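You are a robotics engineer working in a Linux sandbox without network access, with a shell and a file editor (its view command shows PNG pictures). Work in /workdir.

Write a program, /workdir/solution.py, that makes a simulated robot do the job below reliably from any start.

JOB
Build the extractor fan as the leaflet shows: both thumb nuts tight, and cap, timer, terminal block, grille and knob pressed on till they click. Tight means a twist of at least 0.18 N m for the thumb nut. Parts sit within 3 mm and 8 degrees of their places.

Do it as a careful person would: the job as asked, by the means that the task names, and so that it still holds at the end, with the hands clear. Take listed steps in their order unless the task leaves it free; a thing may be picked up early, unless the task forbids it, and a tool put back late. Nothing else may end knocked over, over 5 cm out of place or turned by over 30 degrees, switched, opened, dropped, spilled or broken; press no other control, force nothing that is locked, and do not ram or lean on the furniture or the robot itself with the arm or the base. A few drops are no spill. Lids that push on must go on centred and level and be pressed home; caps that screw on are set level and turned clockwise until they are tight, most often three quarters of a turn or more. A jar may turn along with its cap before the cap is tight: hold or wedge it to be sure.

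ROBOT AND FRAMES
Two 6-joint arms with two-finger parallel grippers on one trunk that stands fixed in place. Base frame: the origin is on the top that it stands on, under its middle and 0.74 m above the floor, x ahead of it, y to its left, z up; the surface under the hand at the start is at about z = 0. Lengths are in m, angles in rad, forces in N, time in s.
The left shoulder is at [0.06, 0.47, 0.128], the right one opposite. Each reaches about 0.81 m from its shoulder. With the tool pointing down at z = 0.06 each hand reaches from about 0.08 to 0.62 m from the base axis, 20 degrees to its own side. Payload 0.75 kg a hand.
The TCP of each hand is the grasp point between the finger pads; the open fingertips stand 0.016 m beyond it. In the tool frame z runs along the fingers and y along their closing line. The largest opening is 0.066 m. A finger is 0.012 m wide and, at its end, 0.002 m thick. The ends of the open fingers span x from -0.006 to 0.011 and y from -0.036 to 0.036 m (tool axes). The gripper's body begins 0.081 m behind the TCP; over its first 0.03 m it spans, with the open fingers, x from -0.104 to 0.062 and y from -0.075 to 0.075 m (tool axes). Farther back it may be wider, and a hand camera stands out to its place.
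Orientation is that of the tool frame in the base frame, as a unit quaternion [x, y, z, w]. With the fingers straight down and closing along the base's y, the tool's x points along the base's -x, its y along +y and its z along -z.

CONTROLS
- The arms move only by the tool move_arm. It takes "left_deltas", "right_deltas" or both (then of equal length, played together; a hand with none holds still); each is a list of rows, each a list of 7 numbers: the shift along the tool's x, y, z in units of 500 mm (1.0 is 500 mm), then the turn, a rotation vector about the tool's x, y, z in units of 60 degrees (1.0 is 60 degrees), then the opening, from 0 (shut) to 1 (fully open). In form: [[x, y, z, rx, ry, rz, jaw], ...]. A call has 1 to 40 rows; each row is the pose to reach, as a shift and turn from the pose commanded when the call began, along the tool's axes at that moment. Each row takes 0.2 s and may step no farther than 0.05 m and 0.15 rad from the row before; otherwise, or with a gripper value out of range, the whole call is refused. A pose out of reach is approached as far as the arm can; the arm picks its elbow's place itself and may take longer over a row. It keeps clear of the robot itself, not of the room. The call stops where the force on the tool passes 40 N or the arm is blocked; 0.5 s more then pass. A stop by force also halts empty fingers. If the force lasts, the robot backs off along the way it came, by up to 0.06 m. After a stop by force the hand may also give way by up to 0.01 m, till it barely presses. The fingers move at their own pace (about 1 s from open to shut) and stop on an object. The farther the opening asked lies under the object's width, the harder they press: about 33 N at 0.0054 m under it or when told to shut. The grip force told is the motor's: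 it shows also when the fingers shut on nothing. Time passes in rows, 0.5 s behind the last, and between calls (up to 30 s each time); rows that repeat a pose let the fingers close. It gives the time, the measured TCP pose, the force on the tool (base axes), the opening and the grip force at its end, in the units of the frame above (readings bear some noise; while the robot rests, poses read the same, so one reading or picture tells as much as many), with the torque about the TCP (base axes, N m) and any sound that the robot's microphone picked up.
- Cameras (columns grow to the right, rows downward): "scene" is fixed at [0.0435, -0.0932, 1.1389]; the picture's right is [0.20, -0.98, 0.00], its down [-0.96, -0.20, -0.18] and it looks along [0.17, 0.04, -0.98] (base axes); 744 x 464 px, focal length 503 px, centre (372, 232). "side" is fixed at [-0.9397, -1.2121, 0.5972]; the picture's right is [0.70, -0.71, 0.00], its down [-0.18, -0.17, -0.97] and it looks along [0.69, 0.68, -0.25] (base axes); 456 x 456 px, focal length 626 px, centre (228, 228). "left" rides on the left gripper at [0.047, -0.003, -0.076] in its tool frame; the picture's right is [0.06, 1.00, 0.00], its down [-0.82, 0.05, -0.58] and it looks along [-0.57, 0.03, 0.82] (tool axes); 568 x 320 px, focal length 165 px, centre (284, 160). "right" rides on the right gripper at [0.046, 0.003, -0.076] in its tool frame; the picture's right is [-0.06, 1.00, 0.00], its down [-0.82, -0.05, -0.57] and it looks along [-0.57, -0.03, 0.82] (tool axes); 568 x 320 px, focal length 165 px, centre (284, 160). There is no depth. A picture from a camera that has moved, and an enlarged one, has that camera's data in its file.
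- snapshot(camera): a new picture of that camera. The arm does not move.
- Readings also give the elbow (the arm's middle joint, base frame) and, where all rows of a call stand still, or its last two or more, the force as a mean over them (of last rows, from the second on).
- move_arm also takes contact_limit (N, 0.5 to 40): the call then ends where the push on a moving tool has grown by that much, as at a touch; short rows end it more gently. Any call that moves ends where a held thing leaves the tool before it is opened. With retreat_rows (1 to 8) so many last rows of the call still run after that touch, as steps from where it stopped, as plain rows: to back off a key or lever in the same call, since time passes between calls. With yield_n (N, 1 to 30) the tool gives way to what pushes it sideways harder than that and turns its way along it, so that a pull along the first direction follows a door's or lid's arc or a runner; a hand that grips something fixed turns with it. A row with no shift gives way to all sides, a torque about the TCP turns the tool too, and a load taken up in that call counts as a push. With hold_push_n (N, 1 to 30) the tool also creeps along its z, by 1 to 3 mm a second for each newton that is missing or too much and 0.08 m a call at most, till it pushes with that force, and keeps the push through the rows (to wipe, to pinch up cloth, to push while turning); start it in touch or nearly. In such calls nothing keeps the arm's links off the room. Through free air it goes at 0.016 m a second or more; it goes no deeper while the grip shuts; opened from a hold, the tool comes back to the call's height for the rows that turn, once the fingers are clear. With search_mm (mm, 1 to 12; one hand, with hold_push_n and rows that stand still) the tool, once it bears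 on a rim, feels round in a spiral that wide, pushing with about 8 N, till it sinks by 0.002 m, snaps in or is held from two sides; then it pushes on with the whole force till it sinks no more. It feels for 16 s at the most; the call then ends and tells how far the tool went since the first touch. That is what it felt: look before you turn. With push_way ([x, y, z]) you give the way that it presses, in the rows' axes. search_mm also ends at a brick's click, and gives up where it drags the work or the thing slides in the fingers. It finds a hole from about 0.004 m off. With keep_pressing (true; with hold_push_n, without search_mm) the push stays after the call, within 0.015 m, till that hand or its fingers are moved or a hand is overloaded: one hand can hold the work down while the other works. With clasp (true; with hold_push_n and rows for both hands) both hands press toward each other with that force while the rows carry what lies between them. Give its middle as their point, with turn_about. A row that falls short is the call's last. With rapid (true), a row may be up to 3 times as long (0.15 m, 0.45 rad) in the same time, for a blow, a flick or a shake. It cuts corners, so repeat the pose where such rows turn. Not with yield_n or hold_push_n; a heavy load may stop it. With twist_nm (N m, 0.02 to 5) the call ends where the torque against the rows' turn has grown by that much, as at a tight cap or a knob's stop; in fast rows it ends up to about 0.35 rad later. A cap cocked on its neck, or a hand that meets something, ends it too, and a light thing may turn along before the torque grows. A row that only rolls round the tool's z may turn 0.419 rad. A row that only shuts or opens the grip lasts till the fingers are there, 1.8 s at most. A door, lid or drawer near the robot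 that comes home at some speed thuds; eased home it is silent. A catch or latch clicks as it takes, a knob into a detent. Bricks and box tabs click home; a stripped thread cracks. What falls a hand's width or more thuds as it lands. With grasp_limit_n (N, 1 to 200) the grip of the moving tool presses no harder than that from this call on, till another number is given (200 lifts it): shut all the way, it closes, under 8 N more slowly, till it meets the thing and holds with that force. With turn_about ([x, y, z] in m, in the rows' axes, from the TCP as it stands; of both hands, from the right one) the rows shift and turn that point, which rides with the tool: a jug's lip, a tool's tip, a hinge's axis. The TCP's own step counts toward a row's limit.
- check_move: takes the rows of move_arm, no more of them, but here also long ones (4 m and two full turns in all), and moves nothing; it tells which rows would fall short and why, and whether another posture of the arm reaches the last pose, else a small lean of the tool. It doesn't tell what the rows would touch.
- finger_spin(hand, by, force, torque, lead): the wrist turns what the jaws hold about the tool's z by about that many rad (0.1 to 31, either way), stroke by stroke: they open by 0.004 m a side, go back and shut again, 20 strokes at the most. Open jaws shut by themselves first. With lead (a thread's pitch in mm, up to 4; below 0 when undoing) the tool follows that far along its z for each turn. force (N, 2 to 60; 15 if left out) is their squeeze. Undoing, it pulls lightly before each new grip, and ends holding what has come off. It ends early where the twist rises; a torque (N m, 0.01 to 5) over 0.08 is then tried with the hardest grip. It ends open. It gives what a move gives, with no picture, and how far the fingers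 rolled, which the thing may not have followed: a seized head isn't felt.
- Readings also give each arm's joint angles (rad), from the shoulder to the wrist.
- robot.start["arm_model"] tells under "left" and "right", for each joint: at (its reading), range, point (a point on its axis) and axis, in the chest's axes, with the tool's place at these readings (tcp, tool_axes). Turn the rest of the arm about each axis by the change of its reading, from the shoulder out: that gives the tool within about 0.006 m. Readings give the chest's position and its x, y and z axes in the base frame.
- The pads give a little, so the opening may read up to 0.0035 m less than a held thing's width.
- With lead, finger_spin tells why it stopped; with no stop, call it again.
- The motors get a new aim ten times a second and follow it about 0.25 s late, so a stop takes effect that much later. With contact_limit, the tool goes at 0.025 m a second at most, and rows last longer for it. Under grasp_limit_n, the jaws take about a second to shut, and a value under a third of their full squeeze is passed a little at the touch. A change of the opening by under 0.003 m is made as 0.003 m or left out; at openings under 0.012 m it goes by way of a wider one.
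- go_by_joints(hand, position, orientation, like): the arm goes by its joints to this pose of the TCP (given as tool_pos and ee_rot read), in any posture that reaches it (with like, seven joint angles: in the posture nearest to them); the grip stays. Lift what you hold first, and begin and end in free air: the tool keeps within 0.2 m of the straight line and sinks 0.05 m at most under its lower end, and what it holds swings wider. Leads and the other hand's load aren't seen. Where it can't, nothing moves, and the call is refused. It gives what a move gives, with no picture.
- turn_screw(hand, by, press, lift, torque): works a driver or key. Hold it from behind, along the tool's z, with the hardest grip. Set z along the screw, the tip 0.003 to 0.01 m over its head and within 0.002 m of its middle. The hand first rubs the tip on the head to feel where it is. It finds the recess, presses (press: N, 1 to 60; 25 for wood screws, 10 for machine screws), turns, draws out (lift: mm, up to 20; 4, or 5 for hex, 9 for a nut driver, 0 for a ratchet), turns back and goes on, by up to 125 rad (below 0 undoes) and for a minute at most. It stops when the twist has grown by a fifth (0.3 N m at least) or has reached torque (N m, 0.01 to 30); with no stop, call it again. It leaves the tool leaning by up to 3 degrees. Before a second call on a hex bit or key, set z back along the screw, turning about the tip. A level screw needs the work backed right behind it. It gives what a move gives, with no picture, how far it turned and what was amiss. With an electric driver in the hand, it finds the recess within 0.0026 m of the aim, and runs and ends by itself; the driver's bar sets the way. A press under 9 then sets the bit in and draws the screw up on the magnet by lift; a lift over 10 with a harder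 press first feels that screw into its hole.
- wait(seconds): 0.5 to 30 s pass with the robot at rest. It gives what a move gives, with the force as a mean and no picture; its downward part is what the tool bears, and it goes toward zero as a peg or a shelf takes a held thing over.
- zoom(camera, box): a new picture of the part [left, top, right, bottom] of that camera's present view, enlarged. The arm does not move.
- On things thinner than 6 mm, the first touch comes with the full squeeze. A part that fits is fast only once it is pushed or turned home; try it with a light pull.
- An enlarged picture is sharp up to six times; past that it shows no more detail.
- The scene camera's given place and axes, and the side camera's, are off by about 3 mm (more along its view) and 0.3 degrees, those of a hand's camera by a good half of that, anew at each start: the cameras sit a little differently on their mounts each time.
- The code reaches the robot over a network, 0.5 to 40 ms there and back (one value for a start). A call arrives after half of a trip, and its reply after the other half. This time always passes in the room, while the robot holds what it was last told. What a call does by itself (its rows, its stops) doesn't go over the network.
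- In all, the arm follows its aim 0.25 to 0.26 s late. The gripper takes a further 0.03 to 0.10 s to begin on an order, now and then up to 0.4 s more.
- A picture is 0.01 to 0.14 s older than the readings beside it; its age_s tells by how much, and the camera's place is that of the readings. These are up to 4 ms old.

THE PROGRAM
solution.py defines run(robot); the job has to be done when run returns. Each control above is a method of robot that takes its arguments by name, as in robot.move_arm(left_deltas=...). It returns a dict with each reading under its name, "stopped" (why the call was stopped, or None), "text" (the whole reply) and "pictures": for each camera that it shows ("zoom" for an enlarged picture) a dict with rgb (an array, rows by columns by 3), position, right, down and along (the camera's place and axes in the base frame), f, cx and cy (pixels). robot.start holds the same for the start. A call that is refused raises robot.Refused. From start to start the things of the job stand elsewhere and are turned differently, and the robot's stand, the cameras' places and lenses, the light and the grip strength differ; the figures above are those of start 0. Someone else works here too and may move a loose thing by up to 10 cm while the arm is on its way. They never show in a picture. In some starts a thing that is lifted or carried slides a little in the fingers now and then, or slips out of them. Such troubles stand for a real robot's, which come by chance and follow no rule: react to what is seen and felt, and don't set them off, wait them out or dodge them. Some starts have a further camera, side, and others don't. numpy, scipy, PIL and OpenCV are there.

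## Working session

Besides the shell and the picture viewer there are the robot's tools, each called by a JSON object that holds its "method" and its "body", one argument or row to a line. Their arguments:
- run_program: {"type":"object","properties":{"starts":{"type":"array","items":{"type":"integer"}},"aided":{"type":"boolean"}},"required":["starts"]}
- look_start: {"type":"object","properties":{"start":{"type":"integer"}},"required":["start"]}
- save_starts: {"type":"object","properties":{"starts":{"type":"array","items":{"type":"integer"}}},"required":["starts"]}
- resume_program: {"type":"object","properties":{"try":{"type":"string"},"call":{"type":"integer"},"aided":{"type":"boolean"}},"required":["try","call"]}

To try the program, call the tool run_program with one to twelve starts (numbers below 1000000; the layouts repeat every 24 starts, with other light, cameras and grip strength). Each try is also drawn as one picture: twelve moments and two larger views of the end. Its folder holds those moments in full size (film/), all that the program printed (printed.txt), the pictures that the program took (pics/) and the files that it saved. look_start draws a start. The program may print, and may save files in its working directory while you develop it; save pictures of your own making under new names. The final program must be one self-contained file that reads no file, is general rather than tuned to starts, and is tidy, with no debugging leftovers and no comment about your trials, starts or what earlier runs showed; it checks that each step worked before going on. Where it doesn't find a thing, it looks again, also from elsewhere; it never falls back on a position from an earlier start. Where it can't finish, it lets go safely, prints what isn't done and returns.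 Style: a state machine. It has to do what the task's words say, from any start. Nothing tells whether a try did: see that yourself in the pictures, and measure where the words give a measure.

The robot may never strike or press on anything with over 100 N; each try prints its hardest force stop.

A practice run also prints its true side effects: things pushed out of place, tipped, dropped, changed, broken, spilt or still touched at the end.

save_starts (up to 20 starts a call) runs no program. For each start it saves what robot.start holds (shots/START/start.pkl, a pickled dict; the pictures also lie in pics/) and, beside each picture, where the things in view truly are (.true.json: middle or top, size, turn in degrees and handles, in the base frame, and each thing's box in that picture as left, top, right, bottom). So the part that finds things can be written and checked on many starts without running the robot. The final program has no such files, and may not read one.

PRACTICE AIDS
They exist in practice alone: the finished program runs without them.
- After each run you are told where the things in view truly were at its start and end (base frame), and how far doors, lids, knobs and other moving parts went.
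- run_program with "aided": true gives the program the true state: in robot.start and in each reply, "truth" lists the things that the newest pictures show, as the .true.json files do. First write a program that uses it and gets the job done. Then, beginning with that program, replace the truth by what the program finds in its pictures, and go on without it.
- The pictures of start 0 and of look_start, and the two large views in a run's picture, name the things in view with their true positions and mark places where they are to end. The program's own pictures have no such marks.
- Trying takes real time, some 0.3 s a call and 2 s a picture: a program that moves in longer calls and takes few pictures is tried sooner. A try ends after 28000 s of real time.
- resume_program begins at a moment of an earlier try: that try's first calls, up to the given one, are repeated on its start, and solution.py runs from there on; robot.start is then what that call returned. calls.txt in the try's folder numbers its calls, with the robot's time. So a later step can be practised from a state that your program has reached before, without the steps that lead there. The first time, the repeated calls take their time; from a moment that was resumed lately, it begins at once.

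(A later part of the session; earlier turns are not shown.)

```bash
cd /workdir; cat src/g_job.py
```

```text
# ---------------------------------------------------------------- the job

PARKED = {'left': tool_pose([.36, .52, .2]), 'right': tool_pose([.36, -.47, .2])}
# Where the hands' cameras look for a part that the scene camera does not show.
LOOKOUTS = {'left': ((.3, .3), (.15, .25), (.35, .45), (.22, .08)), 'right': ((.28, -.15), (.12, -.15), (.25, 0))}
# Where a part is tried against its seat, in mm from where the seat is seen.
PROBES = ((0, 0), (0, 0), (0, .8), (0, 0), (.8, 0), (-.8, 0), (0, -.8), (0, 0))
TIGHT = .26                 # N m: the twist that a nut is given, well over the least that will do
SOFT_SQUEEZE = 9            # N
PATIENCE = 70               # states spent on one part before the job is given up


class Job(Bench):
    """The state machine: each state is a method that returns the next state."""

    def __init__(self, robot):
        super().__init__(robot)
        self.todo, self.calibrated = list(self.parts), []
        self.arm = self.eye = self.left                     # the arm at work, and the one whose camera guides it
        self.grip = self.opening = self.spot = None         # how the part is taken, and where it is set down
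        self.taken_from = self.held_at = self.held_width = None
        self.steps = self.presses = self.strokes = 0        # what has been spent on the present part

    @property
    def part(self):
        return self.todo[0]

    def other(self, arm):
        return self.right if arm is self.left else self.left

    def run(self, state):
        while state:
            self.steps += 1
            try:
                state = state() if self.steps <= PATIENCE else self.give_up()
            except (Trouble, self.robot.Refused) as trouble:
                print(f'{self.part.name if self.todo else "parking"}: {trouble}')
                state = self.recover if self.todo else self.finish

    # -- handling

    def load_of(self, arm):
        return self.part.corners(pose=self.part.local) if self.todo and self.part.host is arm else NO_LOAD

    def fly(self, arm, pose):
        """Go up, across and down."""
        load = self.load_of(arm)
        aloft = arm.drawn_in(self.cruising(arm.pose, load), .01)
        aloft = arm.pose if aloft is None else aloft
        if arm.astray:
            arm.travel(aloft, pace=.015)
            arm.regain_aim()
        way = [aloft, self.cruising(pose, load), pose]
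        arm.travel(*[b for a, b in zip([arm.pose] + way, way) if np.abs(a - b).max() > .002] or [pose])

    def park(self, *arms):
        for arm in arms:
            if np.abs(arm.pose - PARKED[arm.side]).max() > .05:
                self.fly(arm, PARKED[arm.side])

    def engage(self, arm):
        """Put this arm to work, and the other out of its way."""
        self.arm = self.eye = arm
        self.park(self.other(arm))
        return arm

    def take_up(self, arm, part, tool, opening):
        """Come down over a part, look once more, grip it and lift it a little."""
        grip, above = inv(part.pose) @ tool, max(.04, part.size[2] - part.pinch[2] + .01)
        arm.jaw = opening
        self.fly(arm, raised(tool, above))
        self.measure(arm, part, ON_TABLE)
        if norm((part.pose @ grip - tool)[:3, 3]) > .004:
            arm.travel(raised(part.pose @ grip, above))
        arm.settle(part.pose @ grip, MM)
        arm.grip(0, SOFT_SQUEEZE if part.soft else 200)
        width = part.width_along(grip[:3, 1])
        if not max(width - (.02 if part.soft else .005), .001) < arm.opening < width + .0035:
            raise Trouble('the fingers did not close on it')
        self.taken_from, self.held_at, self.held_width = part.pose, apply(grip, PADS), arm.opening
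        part.put(part.pose, arm)
        arm.travel(raised(arm.pose, .028), pace=.01)
        self.check_load(arm, part)

    def check_load(self, arm, part):
        self.measure_load(arm, part)
        if norm(apply(part.local, self.held_at) - PADS) > .008:
            raise Trouble('it has slid in the fingers')

    def carry_over(self, arm, part, pose):
        """Bring the held part high over this pose, and see how it has come through."""
        self.fly(arm, self.cruising(pose @ inv(part.local), self.load_of(arm)))
        self.check_load(arm, part)

    def released(self, arm, part):
        """The opening that lets a part go."""
        return FULL_OPENING if part.soft else min(arm.opening + .01, FULL_OPENING)

    def let_go(self, arm, part):
        arm.relax()
        arm.grip(self.released(arm, part))
        arm.travel(raised(arm.pose, .045), pace=.01)

    def set_down(self, arm, part, pose):
        """From above, lower the held part to this pose: by sight if it shows in the fingers, else by touch."""
        arm.travel(raised(pose @ inv(part.local), .028))
        try:
            self.measure_load(arm, part)
        except Trouble:
            arm.lower_to_touch(.028)
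        else:
            arm.settle(raised(pose @ inv(part.local), .002), .002)
            arm.push(max(part.pose[2, 3] - pose[2, 3], 0), 1.5)
        part.put(frame(pose[:3, :3], [*part.pose[:2, 3], pose[2, 3]]))
        self.let_go(arm, part)

    def put_back(self):
        """Return what is still held to where it was taken from, and open the hands."""
        arm, part = self.arm, self.part
        if part.host is arm:
            arm.take(self.robot.wait(seconds=1.))
            if arm.opening > max(.7 * self.held_width, .001):
                self.park(self.other(arm))
                self.fly(arm, raised(self.taken_from @ inv(part.local), .028))
                self.set_down(arm, part, self.taken_from)
            else:
                part.lose()
        for arm in self.arms:
            if arm.jaw == 0:
                arm.relax()
                arm.grip(self.released(arm, part))

    # -- the states: getting ready

    def survey(self):
        """With the arms out of the way, see where everything is."""
        self.park(*self.arms)
        self.take_stock(self.scene_view())
        if self.plate.known and self.left not in self.calibrated:
            return self.learn_left
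        if self.part is not self.plate and self.right not in self.calibrated:
            return self.learn_right
        if not self.part.known:
            return self.sweep
        return self.place_plate if self.part is self.plate else self.inspect

    def sweep(self):
        """Look for the part with the hands' cameras."""
        for arm in sorted(self.arms, key=lambda arm: len(arm.shunned)):
            self.engage(arm).jaw = FULL_OPENING
            for x, y in LOOKOUTS[arm.side]:
                cost, pose = self.viewpoint(arm, np.array([x, y, 0]), .17, leans=(0,))
                if cost < np.inf:
                    self.fly(arm, pose)
                    if self.find(arm.look(), self.part):
                        return self.survey if self.part is self.plate else self.inspect
        self.part.ruled_out = []
        raise Trouble('it is not in sight')

    def learn_left(self):
        seen_at = self.plate.pose
        self.calibrate(self.engage(self.left), (.015, .015, 1e-5, 1e-5, 1e-5, .02))
        self.park(self.left)
        self.correct_scene(seen_at)
        self.calibrated.append(self.left)
        return self.survey

    def learn_right(self):
        self.calibrate(self.engage(self.right), [1e-5] * 6)
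        self.calibrated.append(self.right)
        return self.survey

    def place_plate(self):
        """Bring the back plate to where both arms reach all of it."""
        arm, plate, goal = self.engage(self.left), self.plate, self.building_site()
        grips = [hand_at(plate.pinch, yaw * DEG) for yaw in (86, 266)]
        grip = min(grips, key=lambda g: max(abs(arm.joints_for(pose @ g)[5]) for pose in (plate.pose, goal)))
        self.take_up(arm, plate, plate.pose @ grip, .018)
        grip, start = inv(plate.local), upright(self.taken_from[:3, 3], yaw_of(plate.pose))
        over = upright(goal[:3, 3], yaw_of(start))
        swing = (arm.joints_for(goal @ grip) - arm.joints_for(over @ grip))[5]
        swing += wrapped(yaw_of(goal) - yaw_of(over) - swing)
        way = [*np.linspace(start, over, 6), *(over @ upright((0, 0, 0), a) for a in np.linspace(0, swing, 19)[1:])]
        swept = np.vstack([apply(pose, plate.footprint(.003)) for pose in way])
        height = next((h for h in (.028, .05, .07) if self.crowding(swept + (h - .01) * UP, plate) < np.inf), .11)
        arm.travel(*[raised(pose, height) @ grip for pose in (start, over)], pace=.02)
        arm.travel(*[raised(pose, height) @ grip for pose in way[11::6]])
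        self.set_down(arm, plate, goal)
        self.measure(arm, plate, ON_TABLE)
        return self.done

    # -- the states: fetching a part

    def inspect(self):
        """Take a close look at the part; where it could lie in two ways, look from a second side."""
        part, distance = self.part, .06 + self.part.size[0] / 2
        cost, pose, arm = easiest_first([(cost + 10 * (arm.sign * part.middle[1] > .1), pose, arm) for arm in self.arms
                                         for cost, pose in [self.viewpoint(arm, part.middle, distance)]])[0]
        if cost == np.inf:
            raise Trouble('it is out of reach')
        self.engage(arm).jaw = FULL_OPENING
        self.fly(arm, pose)
        if part.fast or self.strokes:
            return self.check
        part.put(part.pose)
        views = [arm.look(part.corners(.025))]
        fits, guesses = self.identify(views, part)
        if len(fits) > 1 and fits[1][0] > fits[0][0] - .15:
            yaws = bearing(pose[:3, 1]) + np.array([-30, 0, 30, 150, 180, 210]) * DEG
            self.fly(arm, self.viewpoint(arm, part.middle, distance, yaws, (25, 45))[1])
            fits, _ = self.identify(views + [arm.look(part.corners(.025))], part, guesses)
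        if not fits or fits[0][0] < SEEN:
            part.ruled_out.append(part.pose[:3, 3])
            part.lose()
            raise Trouble('it is not where it was seen')
        part.put(fits[0][1])
        if part.on_seat():
            return self.check
        return self.find_top if part.sides == 2 else self.plan

    def find_top(self):
        """Tell a block's top from its foot."""
        arm, part = self.arm, self.part
        flip = frame(np.diag([1, -1, -1]), part.size * UP)
        if not stands(part):
            ends = [(*self.viewpoint(arm, part.middle, .07, [bearing(-pose[:3, 2])], (20, 35)), pose)
                    for pose in (part.pose, part.pose @ flip)]
            cost, tool, pose = easiest_first(ends)[0]
            part.put(pose)
            self.fly(arm, tool)
        if not self.top_is_marked(arm, part):
            part.put(part.pose @ flip)
        return self.plan

    def plan(self):
        """Choose the arm and the grip: straight to the seat if that can be, else by way of a free spot."""
        part = self.part
        way = stands(part) and self.way_to_seat(part, self.arms)
        if way:
            self.arm, self.grip, self.opening, self.spot = *way, None
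            return self.pick
        as_it_is = [np.eye(3) if stands(part) else part.pose[:3, :3]]
        tipped = [QUARTER_X, QUARTER_Y, QUARTER_X.T, QUARTER_Y.T] if part.pose[2, 2] < -.5 else [np.eye(3)]
        choices = [(tipped, TIPPING_LEANS)] * (not stands(part)) + [(as_it_is, (0,)), (as_it_is, (25, -25, 40))]
        for (faces, leans), arm in itertools.product(choices, self.arms):
            attitudes = [turn_z(yaw * DEG) @ face for yaw in range(0, 360, 30) for face in faces]
            way = self.way_to_spot(arm, part, attitudes, leans)
            if way:
                self.arm, self.grip, self.opening, self.spot = way
                return self.pick
        raise Trouble('there is no way to take it')

    def pick(self):
        self.take_up(self.engage(self.arm), self.part, self.part.pose @ self.grip, self.opening)
        return self.mount if self.spot is None else self.relay

    def relay(self):
        """Set the part down where it can be taken better."""
        self.carry_over(self.arm, self.part, self.spot)
        self.set_down(self.arm, self.part, self.spot)
        return self.inspect

    # -- the states: fitting a part

    def choose_seat(self):
        grip = raised(inv(self.part.local), .003)
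        cost, seat = self.easiest_seat(self.arm, self.part, grip, self.released(self.arm, self.part), .02)
        if cost == np.inf:
            raise Trouble('it sits badly in the fingers')
        return seat

    def mount(self):
        """Bring the part over its seat and feel it in. The hood hides its seat from the hand that holds it."""
        arm, part = self.arm, self.part
        eye = self.eye = self.other(arm) if part is self.hood else arm
        if eye is not arm:
            eye.jaw = FULL_OPENING
            self.fly(eye, hand_at(self.plate.middle, eye.sign * np.pi / 2, 45 * DEG) @ frame(None, (-.03, 0, -.17)))
            self.measure(eye, self.plate, ON_TABLE)
        self.carry_over(arm, part, part.on.pose @ self.choose_seat())
        self.measure(eye, self.plate, ON_TABLE)
        seat, arm.sounds = self.choose_seat(), ''
        for probe in PROBES:
            arm.travel(raised(part.on.pose @ seat @ inv(part.local), part.entry + .016), pace=.015)
            if eye is arm:
                self.measure(arm, self.plate, ON_TABLE)
                self.check_load(arm, part)
            else:
                self.measure(eye, part, ASKEW)
            if self.feel_in(arm, part, part.on.pose @ seat, probe):
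                break
        else:
            raise Trouble('it does not go in')
        try:
            arm.push_to_click(24 * part.clicks)
        finally:
            part.put(part.on.pose @ seat if part.soft else part.pose, part.on)
            part.fast = part.clicks and 'snap' in arm.sounds
        self.let_go(arm, part)
        return self.check

    def feel_in(self, arm, part, goal, probe):
        """Lower the held part gently toward its seat at goal; tells whether it has gone in."""
        tool = moved(goal, np.r_[probe, 0, 0, 0, 0] * MM) @ inv(part.local)
        arm.settle(raised(tool, part.entry + .0025))
        arm.push(max((arm.pose - tool)[2, 3] - part.entry + .0035, 0), 2)
        height = (part.pose - goal)[2, 3]
        if height > part.entry - .0022:
            return False
        if part.soft:
            arm.rise_to(tool[2, 3] + part.short)
            return True
        arm.push(max(height - part.short, 0), 2)
        *aside, height = (part.pose - goal)[:3, 3]
        return part.clicks or norm(aside) < .004 and height < part.short + .6 * part.entry

    def check(self):
        """See how the part sits, and what it still needs."""
        part = self.part
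        if part is self.hood:
            part.put(part.pose)
        else:
            self.measure(self.eye, self.plate, ON_TABLE)
        self.measure(self.eye, part, ASKEW)
        part.put(part.pose, part.on)
        home = part.on_seat() and abs((part.local[:3, 3] - part.seat)[2]) < .0025
        if not (home and part.fast):
            if part in self.nuts and (self.strokes or part.on_seat()):
                return self.steady
            if part.clicks and part.on_seat() and self.presses < 2:
                return self.press
        if home or part.fast:
            part.put(part.on.pose @ upright([*part.local[:2, 3], part.seat[2]], yaw_of(part.local)), part.on)
            return self.done
        part.put(part.pose)
        self.presses = 0
        return self.plan

    def press(self):
        """Press the part home with the shut fingertips."""
        part = self.part
        poses = [tool_pose(apply(part.pose, part.size * UP), yaw * DEG, lean * DEG) @ frame(None, -TIP)
                 for yaw in range(0, 360, 30) for lean in (0, 15)]
        _, pose, arm = easiest_first([(self.cost(arm, raised(pose, .004), 0.), pose, arm)
                                      for pose in poses for arm in self.arms])[0]
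        self.engage(arm)
        self.presses += 1
        arm.jaw, arm.sounds = 0, ''
        self.fly(arm, raised(pose, .02))
        arm.settle(raised(pose, .003), MM)
        arm.push(.003 + max((part.local[:3, 3] - part.seat)[2], 0), 2)
        part.fast |= arm.push_to_click(28)
        arm.relax()
        arm.jaw = min(part.width + .01, FULL_OPENING)
        arm.travel(raised(arm.pose, .045), pace=.01)
        return self.check

    def steady(self):
        """With the other hand, hold the fan down, so that it cannot turn along with the nut."""
        arm = next((arm for arm in (self.arm, *self.arms) if self.screwing_poses(arm)), None)
        pose = arm and self.steadying_pose(self.other(arm))
        if pose is None:
            raise Trouble('the hands cannot both reach the fan')
        if arm is not self.arm:
            self.engage(arm)
        helper = self.other(arm)
        arm.jaw, helper.jaw = self.part.width + .01, 0
        self.fly(arm, raised(self.screwing_poses(arm)[0], .045))
        self.fly(helper, raised(pose, .02))
        helper.settle(raised(pose, .003), .003)
        helper.push(.005, 6)
        return self.tighten

    def steadying_pose(self, helper):
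        """Where shut fingers can bear on the hood, clear of the hand that rolls round over the nut; or None."""
        stud, ways = self.part.middle, []
        spots = apply(self.hood.pose, list(itertools.product(np.linspace(-.085, .085, 8), np.linspace(-.065, .065, 6), [.066])))
        for spot, yaw, lean in itertools.product(spots, range(0, 360, 15), (20, 35, 50)):
            pose = tool_pose(spot, yaw * DEG, lean * DEG) @ frame(None, -TIP)
            if norm(spot - stud) > .1 and helper.reaches(pose):
                x, y, z = (apply(pose, hand_points(0.)) - stud).T
                gap = (np.hypot(x, y) - np.interp(z, (.04, .06, .085), (.055, .09, .125))).min()
                if gap > .012:
                    ways.append((self.cost(helper, raised(pose, .008), 0.) - 40 * min(gap, .04), pose))
        return next((pose for cost, pose in easiest_first(ways) if cost < np.inf), None)

    def screwing_poses(self, arm):
        """The poses of the hand over the nut, first the one from which it can roll farthest clockwise."""
        poses = [tool_pose(apply(self.part.pose, self.part.pinch) + PADS[2] * UP, yaw * DEG) for yaw in range(0, 360, 10)]
        return sorted((pose for pose in poses if arm.reaches(pose, .1) and arm.reaches(raised(pose, .045))),
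                      key=lambda pose: arm.sign * arm.joints_for(pose)[5])

    def tighten(self):
        """Screw the nut down, stroke by stroke, until it takes the twist that is asked for."""
        arm, nut, idle, torques = self.arm, self.part, [], [0., 0.]
        axes = self.screwing_poses(arm)[0][:3, :3]
        for _ in range(14):
            arm.travel(frame(axes, apply(nut.pose, nut.pinch) + .045 * UP))
            self.measure(arm, self.plate, ON_TABLE)
            self.measure(arm, nut, ON_TABLE)
            if not arm.settle(frame(axes, apply(nut.pose, nut.pinch) + PADS[2] * UP)):
                continue
            arm.grip(0)
            if abs(arm.opening - nut.width) > .004:
                raise Trouble('the fingers did not close on it')
            self.strokes += 1
            loose = (nut.local[:3, 3] - nut.seat)[2] > .0022
            while arm.sign * arm.joints[5] < 2.7 and np.mean(torques[-2:]) < TIGHT:
                step = 1.9 if loose else np.clip(3.5 * (TIGHT - max(torques[-2:])), .12, 1)
                torque = arm.twist(min(step, 2.8 - arm.sign * arm.joints[5]))
                idle += [torque] * int(loose)
                torques.append(torque - np.median(idle or [.07]))
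            nut.fast = bool(np.mean(torques[-2:]) >= TIGHT)
            self.let_go(arm, nut)
            if nut.fast:
                return self.check
        raise Trouble('it does not get tight')

    # -- the states: going on, and ending

    def done(self):
        part = self.todo.pop(0)
        print(f'{part.name}: in place')
        if part in self.nuts:
            self.merge_into_hood(part)
        self.steps = self.presses = self.strokes = 0
        for arm in self.arms:
            arm.shunned, arm.barred = [], []
        return self.survey if self.todo else self.finish

    def recover(self):
        """After a setback, begin that step anew, in another posture if there is a choice."""
        for arm in self.arms:
            if arm.astray or arm in (self.arm, self.eye):
                arm.shunned.append(arm.bound_for)
        self.part.upset = True
        self.put_back()
        return self.survey

    def give_up(self):
        for step in (self.put_back, self.finish) if self.todo else ():
            with contextlib.suppress(Trouble, self.robot.Refused):
                step()
        print('Not done:', ', '.join(part.name for part in self.todo) or 'parking the arms')

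    def finish(self):
        self.park(*self.arms)


def run(robot):
    job = Job(robot)
    job.run(job.survey)
```

```bash
cd /workdir; cat src/a_math.py src/d_arm.py
```

```text
import contextlib
import functools
import itertools

import cv2
import numpy as np
from numpy.linalg import inv, norm
from scipy.spatial.transform import Rotation

MM = 1e-3
DEG = np.pi / 180
UP = np.array([0., 0., 1.])


# ---------------------------------------------------------------- poses

def frame(axes=None, origin=(0, 0, 0)):
    pose = np.eye(4)
    if axes is not None:
        pose[:3, :3] = axes
    pose[:3, 3] = origin
    return pose


def turn(vector):
    return cv2.Rodrigues(np.asarray(vector, float))[0]


def turn_y(angle):
    c, s = np.cos(angle), np.sin(angle)
    return np.array([[c, 0, s], [0, 1, 0], [-s, 0, c]])


def turn_z(angle):
    c, s = np.cos(angle), np.sin(angle)
    return np.array([[c, -s, 0], [s, c, 0], [0, 0, 1]])


def apply(pose, points):
    return np.asarray(points) @ pose[:3, :3].T + pose[:3, 3]


def moved(pose, change):
    """The pose shifted by change[:3] and turned about its own origin by change[3:]."""
    return frame(turn(change[3:]) @ pose[:3, :3], pose[:3, 3] + change[:3])


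def between(a, b):
    """The change that takes pose a to pose b."""
    spin = Rotation.from_matrix(b[:3, :3] @ a[:3, :3].T).as_rotvec()
    return np.r_[b[:3, 3] - a[:3, 3], spin]


def raised(pose, height):
    return frame(pose[:3, :3], pose[:3, 3] + height * UP)


def upright(origin, yaw=0.):
    return frame(turn_z(yaw), origin)


def yaw_of(pose):
    return np.arctan2(pose[1, 0] - pose[0, 1], pose[0, 0] + pose[1, 1])


def tilt_of(pose):
    return np.arccos(np.clip(pose[2, 2], -1, 1))


def wrapped(angle):
    return (angle + np.pi) % (2 * np.pi) - np.pi


def tool_pose(origin, yaw=0., lean=0.):
    """Fingers down, the camera behind them as seen along yaw; lean > 0 lowers the camera's side."""
    return frame(turn_z(yaw) @ turn_y(np.pi - lean), origin)


# ---------------------------------------------------------------- the arms

JOINT_LOW = np.array([-3.0, -1.78, .45, -3.0, .15, -2.98])
JOINT_HIGH = np.array([3.0, 1.19, 3.04, 3.0, 2.15, 2.98])
JOINT_STIFFNESS = np.array([43, 265, 227, 78, 37, 10.4])        # N m / rad
JOINT_DRAG = np.array([2, 14, 8.5, 3, 4, 4.5]) * 1e-3           # lag behind the aim from friction
UPPER_ARM, FOREARM, HAND = np.array([.05955, 0, .3]), .3, .2
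FULL_OPENING = .066
# How far joint zeros, the arm's foot and the camera's mount may be from what the robot tells.
FLAW_SPREAD = np.r_[[.012] * 3, [.06] * 3, [.005] * 3, [.007] * 3, [.0017] * 3, [.003] * 3]
PADS = np.array([3.5, 0, 10]) * MM                              # where the fingers pinch, in the tool's frame
TIP = np.array([4, 0, 16]) * MM
# A finger's cross-sections: z, from x, to x, and from y, to y beyond half the opening (mm).
FINGER = np.array([(16, -1.5, 9.5, -.3, 2), (0, -6.5, 12, .5, 6.5), (-20, -15, 16.5, 2.5, 16.5),
                   (-37, -22, 20.5, 4, 23), (-52, -28.5, 30, 5.5, 26), (-74, -24, 24, 6, 28)])
# The rail, the cameras, their bracket and the wrist, with a margin: ranges of x, y and z (mm).
HAND_BLOCKS = (((-32, 32), (-80, 80), (-110, -70)), ((32, 66), (-36, 36), (-95, -69)),
               ((-60, -32), (-36, 36), (-110, -78)), ((-119, -60), (-36, 36), (-140, -91)),
               ((-36, 36), (-40, 40), (-230, -124)))


def within_range(joints, margin):
    return bool(((joints > JOINT_LOW + margin) & (joints < JOINT_HIGH - margin)).all())


def hand_at(point, yaw=0., lean=0.):
    """The tool's pose that puts the pads at this point."""
    return tool_pose(point, yaw, lean) @ frame(None, -PADS)


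def finger_points(sections, opening, across=2):
    return np.array([(x, y + opening / 2 / MM, z) for z, x0, x1, y0, y1 in sections
                     for x in np.linspace(x0, x1, across) for y in (y0, y1)]) * MM


@functools.cache
def hand_points(opening):
    """Points all over the hand's surface."""
    finger = finger_points(np.vstack([np.linspace(a, b, 4) for a, b in zip(FINGER, FINGER[1:])]), opening, 4)
    blocks = [np.array(list(itertools.product(*(np.linspace(a, b, (b - a) // 14 + 2) for a, b in block)))) * MM
              for block in HAND_BLOCKS]
    return np.vstack([finger, finger * [1, -1, 1], *blocks])


class Trouble(Exception):
    """A step did not go as it should."""


class Arm:
    """One arm and its camera. All poses are true ones: the readings corrected for the arm's flaws."""

    def __init__(self, robot, side):
        self.robot, self.side = robot, side
        self.sign = -1 if side == 'left' else 1
        self.shoulder = np.array([.06, -self.sign * .47, .128])
        self.flaws = np.zeros(18)
        self.sounds = ''
        self.shunned, self.barred = [], []      # postures in which something went wrong, or that the robot refused
        self.take(robot.start)
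        self.jaw, self.bound_for = self.opening, self.joints
        self.aim = self.joints - self.sag(self.joints)
        self.heading, self.astray = np.zeros(6), False
        self.wide = View(robot.start['pictures'][side])
        self.mount = inv(self.told) @ self.wide.told

    # -- kinematics

    def chain(self, joints):
        """The ideal arm's tool pose, joint axes and points on them."""
        waist = turn_z(self.sign * joints[0])
        upper = waist @ turn_y(joints[1])
        fore = upper @ turn_y(joints[2])
        rolled = fore @ turn_z(self.sign * joints[3])
        hand = rolled @ turn_y(joints[4]) @ turn_z(self.sign * joints[5])
        elbow = self.shoulder + upper @ UPPER_ARM
        wrist = elbow + FOREARM * fore[:, 2]
        axes = [self.sign * UP, waist[:, 1], waist[:, 1], self.sign * fore[:, 2], rolled[:, 1],
                self.sign * hand[:, 2]]
        points = [self.shoulder, self.shoulder, elbow, wrist, wrist, wrist]
        return frame(hand, wrist + HAND * hand[:, 2]), np.array(axes), np.array(points)

    def ideal_joints(self, pose):
        x, y, z = pose[:3, 3] - HAND * pose[:3, 2] - self.shoulder
        upper, crook = norm(UPPER_ARM), np.arctan2(UPPER_ARM[0], UPPER_ARM[2])
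        span = np.clip(norm([x, y, z]), .02, upper + FOREARM - 1e-6)
        heading = np.arctan2(y, x)
        lift = np.arctan2(np.hypot(x, y), z) - crook - np.arccos(
            (upper ** 2 + span ** 2 - FOREARM ** 2) / (2 * upper * span))
        bend = np.pi + crook - np.arccos((upper ** 2 + FOREARM ** 2 - span ** 2) / (2 * upper * FOREARM))
        hand = (turn_z(heading) @ turn_y(lift + bend)).T @ pose[:3, :3]
        return np.array([self.sign * heading, lift, bend, self.sign * np.arctan2(hand[1, 2], hand[0, 2]),
                         np.arccos(np.clip(hand[2, 2], -1, 1)),
                         self.sign * np.arctan2(hand[2, 1], -hand[2, 0])])

    def foot(self, flaws):
        return moved(frame(None, self.shoulder), flaws[6:12]) @ frame(None, -self.shoulder)

    def pose_at(self, joints, flaws=None):
        flaws = self.flaws if flaws is None else flaws
        return self.foot(flaws) @ self.chain(joints + flaws[:6])[0]

    def camera_at(self, joints, flaws=None):
        flaws = self.flaws if flaws is None else flaws
        return self.pose_at(joints, flaws) @ moved(self.mount, flaws[12:])

    def joints_for(self, pose):
        return self.ideal_joints(inv(self.foot(self.flaws)) @ pose) - self.flaws[:6]

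    def reaches(self, pose, margin=0.):
        return within_range(self.joints_for(pose), margin)

    def strain(self, pose, margin=.15):
        """How awkward a pose is for the arm, or how like one that has gone wrong; infinite if out of reach."""
        joints = self.joints_for(pose)
        if not within_range(joints, margin) or any(norm(joints - other) < .25 for other in self.barred):
            return np.inf
        bent = .3 * joints[5] ** 2 + .5 * joints[3] ** 2 + 6 * max(joints[2] - 2.15, 0) ** 2 + 1.5 * (1 + pose[2, 2])
        return bent + sum(3 * np.exp(-np.square((joints - other) / .4).sum()) for other in self.shunned)

    def jacobian(self, joints):
        pose, axes, points = self.chain(joints + self.flaws[:6])
        return np.vstack([np.cross(axes, pose[:3, 3] - points).T, axes.T])

    def sag(self, joints):
        """How far the arm's own weight pulls the joints past their aim."""
        reach = norm((self.chain(joints)[2][3] - self.shoulder)[:2])
        return np.array([0, .038 * reach, .004, 0, 0, 0])

    @property
    def pose(self):
        return self.pose_at(self.joints)

    def hulls(self):
        """Sets of points whose convex hulls hold the foot, the links and the hand."""
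        foot, corners = self.shoulder * [1, 1, 0], np.array(list(itertools.product((-.035, .035), repeat=3)))
        ends = [foot, *self.chain(self.joints)[2][1:4]]
        return [foot + [turn_z(k * np.pi / 6) @ [.105, 0, .02] for k in range(12)],
                *(np.vstack([a + corners, b + corners]) for a, b in zip(ends, ends[1:])),
                apply(self.pose, hand_points(FULL_OPENING))]

    def clears_mast(self, pose):
        elbow, wrist = self.chain(self.joints_for(pose))[2][2:4]
        return norm(np.linspace(elbow, wrist, 12)[:, :2], axis=1).min() > .055

    def drawn_in(self, pose, margin):
        """The pose, shifted toward the shoulder by as little as brings it within reach, or None."""
        way = (self.shoulder - pose[:3, 3]) * [1, 1, 0]
        poses = (frame(None, way / norm(way) * pull) @ pose for pull in np.arange(0, .061, .01))
        return next((pose for pose in poses if self.reaches(pose, margin)), None)

    # -- moving

    def take(self, reply):
        self.reply = reply
        self.told = frame(Rotation.from_quat(reply[self.side + '_ee_rot']).as_matrix(),
                          reply[self.side + '_tool_pos'])
        self.joints = self.ideal_joints(self.told)
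        self.opening = reply[self.side + '_opening']
        self.sounds += ' '.join(line for line in reply['text'].splitlines() if line.startswith('heard'))

    def send(self, aims, **options):
        """Run the joints through these aims, in rows that the robot accepts."""
        rows, last = [], self.aim
        for aim in aims:
            change = between(self.chain(last)[0], self.chain(aim)[0])
            count = int(max(norm(change[:3]) / .04, norm(change[3:]) / .13)) + 1
            rows += list(np.linspace(last, aim, count + 1)[1:])
            last = aim
        for first in range(0, len(rows), 22):
            origin, deltas = inv(self.chain(self.aim)[0]), []
            for self.aim in rows[first:first + 22]:
                change = between(np.eye(4), origin @ self.chain(self.aim)[0])
                deltas.append([*(change / np.repeat([.5, np.pi / 3], 3)).tolist(),
                               float(np.clip(self.jaw / FULL_OPENING, 0, 1))])
            self.take(self.robot.move_arm(**{self.side + '_deltas': deltas}, **options))
            if 'out of reach' in self.reply['text']:
                self.barred.append(self.bound_for)
            if self.reply['stopped'] or 'out of reach' in self.reply['text']:
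                self.lose_aim()
                raise Trouble(self.reply['stopped'] or 'a pose is out of reach')

    def leg(self, start, pose, pace):
        """Joint readings on the straight way to a pose; a load stays level if the joints allow it."""
        origin, goal = self.pose_at(start), self.joints_for(pose)
        shift, spin = pose[:3, 3] - origin[:3, 3], frame(pose[:3, :3] @ origin[:3, :3].T)
        tip = between(upright((0, 0, 0), yaw_of(spin)), spin)[3:]
        shares = np.linspace(0, 1, int(max(norm(shift), np.abs(goal - start).max() / 4) / pace) + 3)[1:]
        shares -= np.sin(2 * np.pi * shares) / 12
        blends = start + shares[:, None] * (goal - start)
        level = ([turn(t * tip) @ turn_z(t * (yaw_of(spin) + 2 * np.pi * k)) @ origin[:3, :3] for t in shares]
                 for k in (0, 1, -1))
        for turns in (*level, [self.pose_at(blend)[:3, :3] for blend in blends]):
            poses = [frame(axes, origin[:3, 3] + t * shift) for axes, t in zip(turns, shares)]
            way = np.array([self.joints_for(pose) for pose in poses])
            good = (np.abs(way - blends).max(1) < 1) & [self.reaches(pose) for pose in poses]
            if good.all():
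                break
        return list(np.where(good[:, None], way, blends))

    def travel(self, *poses, pace=.03):
        """Go through free air along straight lines, easing in and out."""
        way = [self.joints]
        for pose in poses:
            self.bound_for = self.joints_for(pose)
            if not self.reaches(pose):
                raise Trouble('a pose is out of reach')
            way += self.leg(way[-1], pose, pace)
        aims, lead = [], self.aim - self.joints + self.sag(self.joints)
        for before, joints in zip(way, way[1:]):
            lead = np.clip(lead + 8 * (joints - before), -JOINT_DRAG, JOINT_DRAG)
            aims.append(joints - self.sag(joints) + lead)
        self.send(aims + aims[-1:])
        self.heading = lead / JOINT_DRAG

    def creep(self, pose, pace=.002):
        """Go a short way from where the tool is, allowing for the friction in the joints."""
        change = self.joints_for(pose) - self.joints
        heading = np.where(np.abs(change) > 8e-4, np.sign(change), self.heading)
        start = self.aim + .7 * (heading - self.heading) * JOINT_DRAG
        count = int(norm(pose[:3, 3] - self.pose[:3, 3]) / pace) + 1
        self.heading = heading
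        self.send([start + change * t for t in (*np.linspace(0, 1, count + 1)[1:], 1)])

    def settle(self, pose, tolerance=.5 * MM):
        """Come down to a pose from above, and correct until the tool is right over it; tells whether it is."""
        for attempt in range(2):
            if attempt or self.pose[2, 3] > pose[2, 3] + .012:
                self.travel(raised(pose, .008), pace=.012)
            self.creep(raised(pose, .004))
            for slack in np.array([0, .2, .5, .9]) * MM:
                self.creep(frame(pose[:3, :3], [*pose[:2, 3], min(pose[2, 3], self.pose[2, 3] + .001)]))
                if norm((self.pose - pose)[:2, 3]) < tolerance + slack:
                    return True
        return False

    def push(self, depth, force, pace=.002):
        """Go straight down by depth, then bear down with this force."""
        start, lead = self.pose, self.aim - self.joints
        down = self.joints_for(raised(start, -MM)) - self.joints
        heading = np.where(np.abs(down) > 4e-4, np.sign(down), self.heading)
        lead = lead + .7 * (heading - self.heading) * JOINT_DRAG
        self.heading = heading
        aims = [self.joints_for(raised(start, -d)) + lead for d in np.linspace(0, depth, int(depth / pace) + 2)[1:]]
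        give = -self.jacobian(self.joints)[2] / JOINT_STIFFNESS
        aims += [aims[-1] + give * f for f in np.linspace(0, force, int(force / 3) + 2)[1:]]
        self.send(aims + aims[-1:])

    def rise_to(self, height):
        """Come back up, if the tool has sunk below this height."""
        for _ in range(3):
            if self.pose[2, 3] < height - .0015:
                self.creep(raised(self.pose, height - self.pose[2, 3]))

    def lower_to_touch(self, depth):
        """Go down in short steps, by depth at the most, until the tool lags as something bears it."""
        start = self.pose[2, 3]
        for asked in np.arange(.003, depth + .003, .003):
            self.push(.003, 0)
            if asked - (start - self.pose[2, 3]) > .0045:
                break

    def twist(self, angle):
        """Roll the hand clockwise about its own axis; returns the torque it then bears, friction included."""
        roll = self.sign * angle * np.eye(6)[5]
        self.heading[5] = self.sign
        self.send([self.aim + roll] * 2)
        lag = self.sign * (self.aim - self.joints)[5]
        return (self.reply[self.side + '_torque'][2] + lag * JOINT_STIFFNESS[5]) / 2

    def push_to_click(self, most):
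        """Bear down harder and harder, by this much at the most; tells whether a click was heard."""
        for _ in range(most // 4):
            if 'snap' not in self.sounds:
                self.push(0, 4)
        return 'snap' in self.sounds

    def relax(self):
        """Stop bearing on whatever the tool touches."""
        self.heading = np.zeros(6)
        self.send([self.joints - self.sag(self.joints)] * 2)

    def grip(self, opening, squeeze=200):
        self.jaw = opening
        self.send([self.aim] * 2, grasp_limit_n=squeeze)

    def lose_aim(self):
        """The robot has changed the arm's aim by itself: guess it until it can be set anew."""
        self.aim, self.heading, self.astray = self.joints - self.sag(self.joints), np.zeros(6), True

    def regain_aim(self):
        """In free air, set the aim to a known pose."""
        pose = self.chain(self.aim)[0]
        self.take(self.robot.go_by_joints(hand=self.side, position=pose[:3, 3].tolist(),
                                          orientation=Rotation.from_matrix(pose[:3, :3]).as_quat().tolist(),
                                          like=list(self.reply[self.side + '_joint angles'])))
        self.astray = False

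    # -- looking

    def look(self, points=None):
        """A picture from the hand's camera, enlarged so that it just holds these points."""
        self.wide.pose = self.camera_at(self.joints)
        view = photograph(self.robot, self.side, self.wide, points)
        view.joints = self.ideal_joints(view.told @ inv(self.mount))
        view.pose, view.tool = self.camera_at(view.joints), self.pose_at(view.joints)
        for sign in (1, -1):
            for k in range(len(FINGER) - 1):
                hull = finger_points(FINGER[k:k + 2] + [0, -1.5, 1.5, -.7, 1.5], self.opening)
                view.cover(apply(view.tool, hull * [1, sign, 1]), 2)
        return view

    def calibrate(self, sightings, landmark, doubt):
        """Find the arm's flaws, and the landmark's pose, from sightings of it.

        A sighting: joint readings, the landmark's pose before the camera, and a weight matrix."""
        spread = np.r_[FLAW_SPREAD, doubt]

        def misfit(scaled):
            flaws, pose = (scaled * spread)[:18], moved(landmark, (scaled * spread)[18:])
            return np.concatenate([scaled] + [weight @ between(pose, self.camera_at(joints, flaws) @ seen)
                                              for joints, seen, weight in sightings])

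        scaled = np.r_[self.flaws / FLAW_SPREAD, np.zeros(6)]
        for _ in range(3):
            now = misfit(scaled)
            slope = np.array([misfit(scaled + 1e-3 * unit) - now for unit in np.eye(24)]).T / 1e-3
            scaled -= np.linalg.lstsq(slope, now, rcond=None)[0]
        self.flaws = (scaled * spread)[:18]
        return moved(landmark, (scaled * spread)[18:]), norm(misfit(scaled)[24:].reshape(-1, 6), axis=1)


def photograph(robot, camera, wide, points=None):
    """A new picture, enlarged around these points; wide is the camera's whole view."""
    if points is not None:
        pixels = np.clip(wide.project(points), 0, wide.size)
        low, high = pixels.min(0), pixels.max(0)
        size = wide.size * np.clip(((high - low) / wide.size).max(), 1 / 6, 1)
        if size[0] < .95 * wide.size[0]:
            corner = np.clip((low + high - size) / 2, 0, wide.size - size)
            box = [int(x) for x in (*corner, *(corner + size))]
            return View(robot.zoom(camera=camera, box=box)['pictures']['zoom'])
    return View(robot.snapshot(camera=camera)['pictures'][camera])
```

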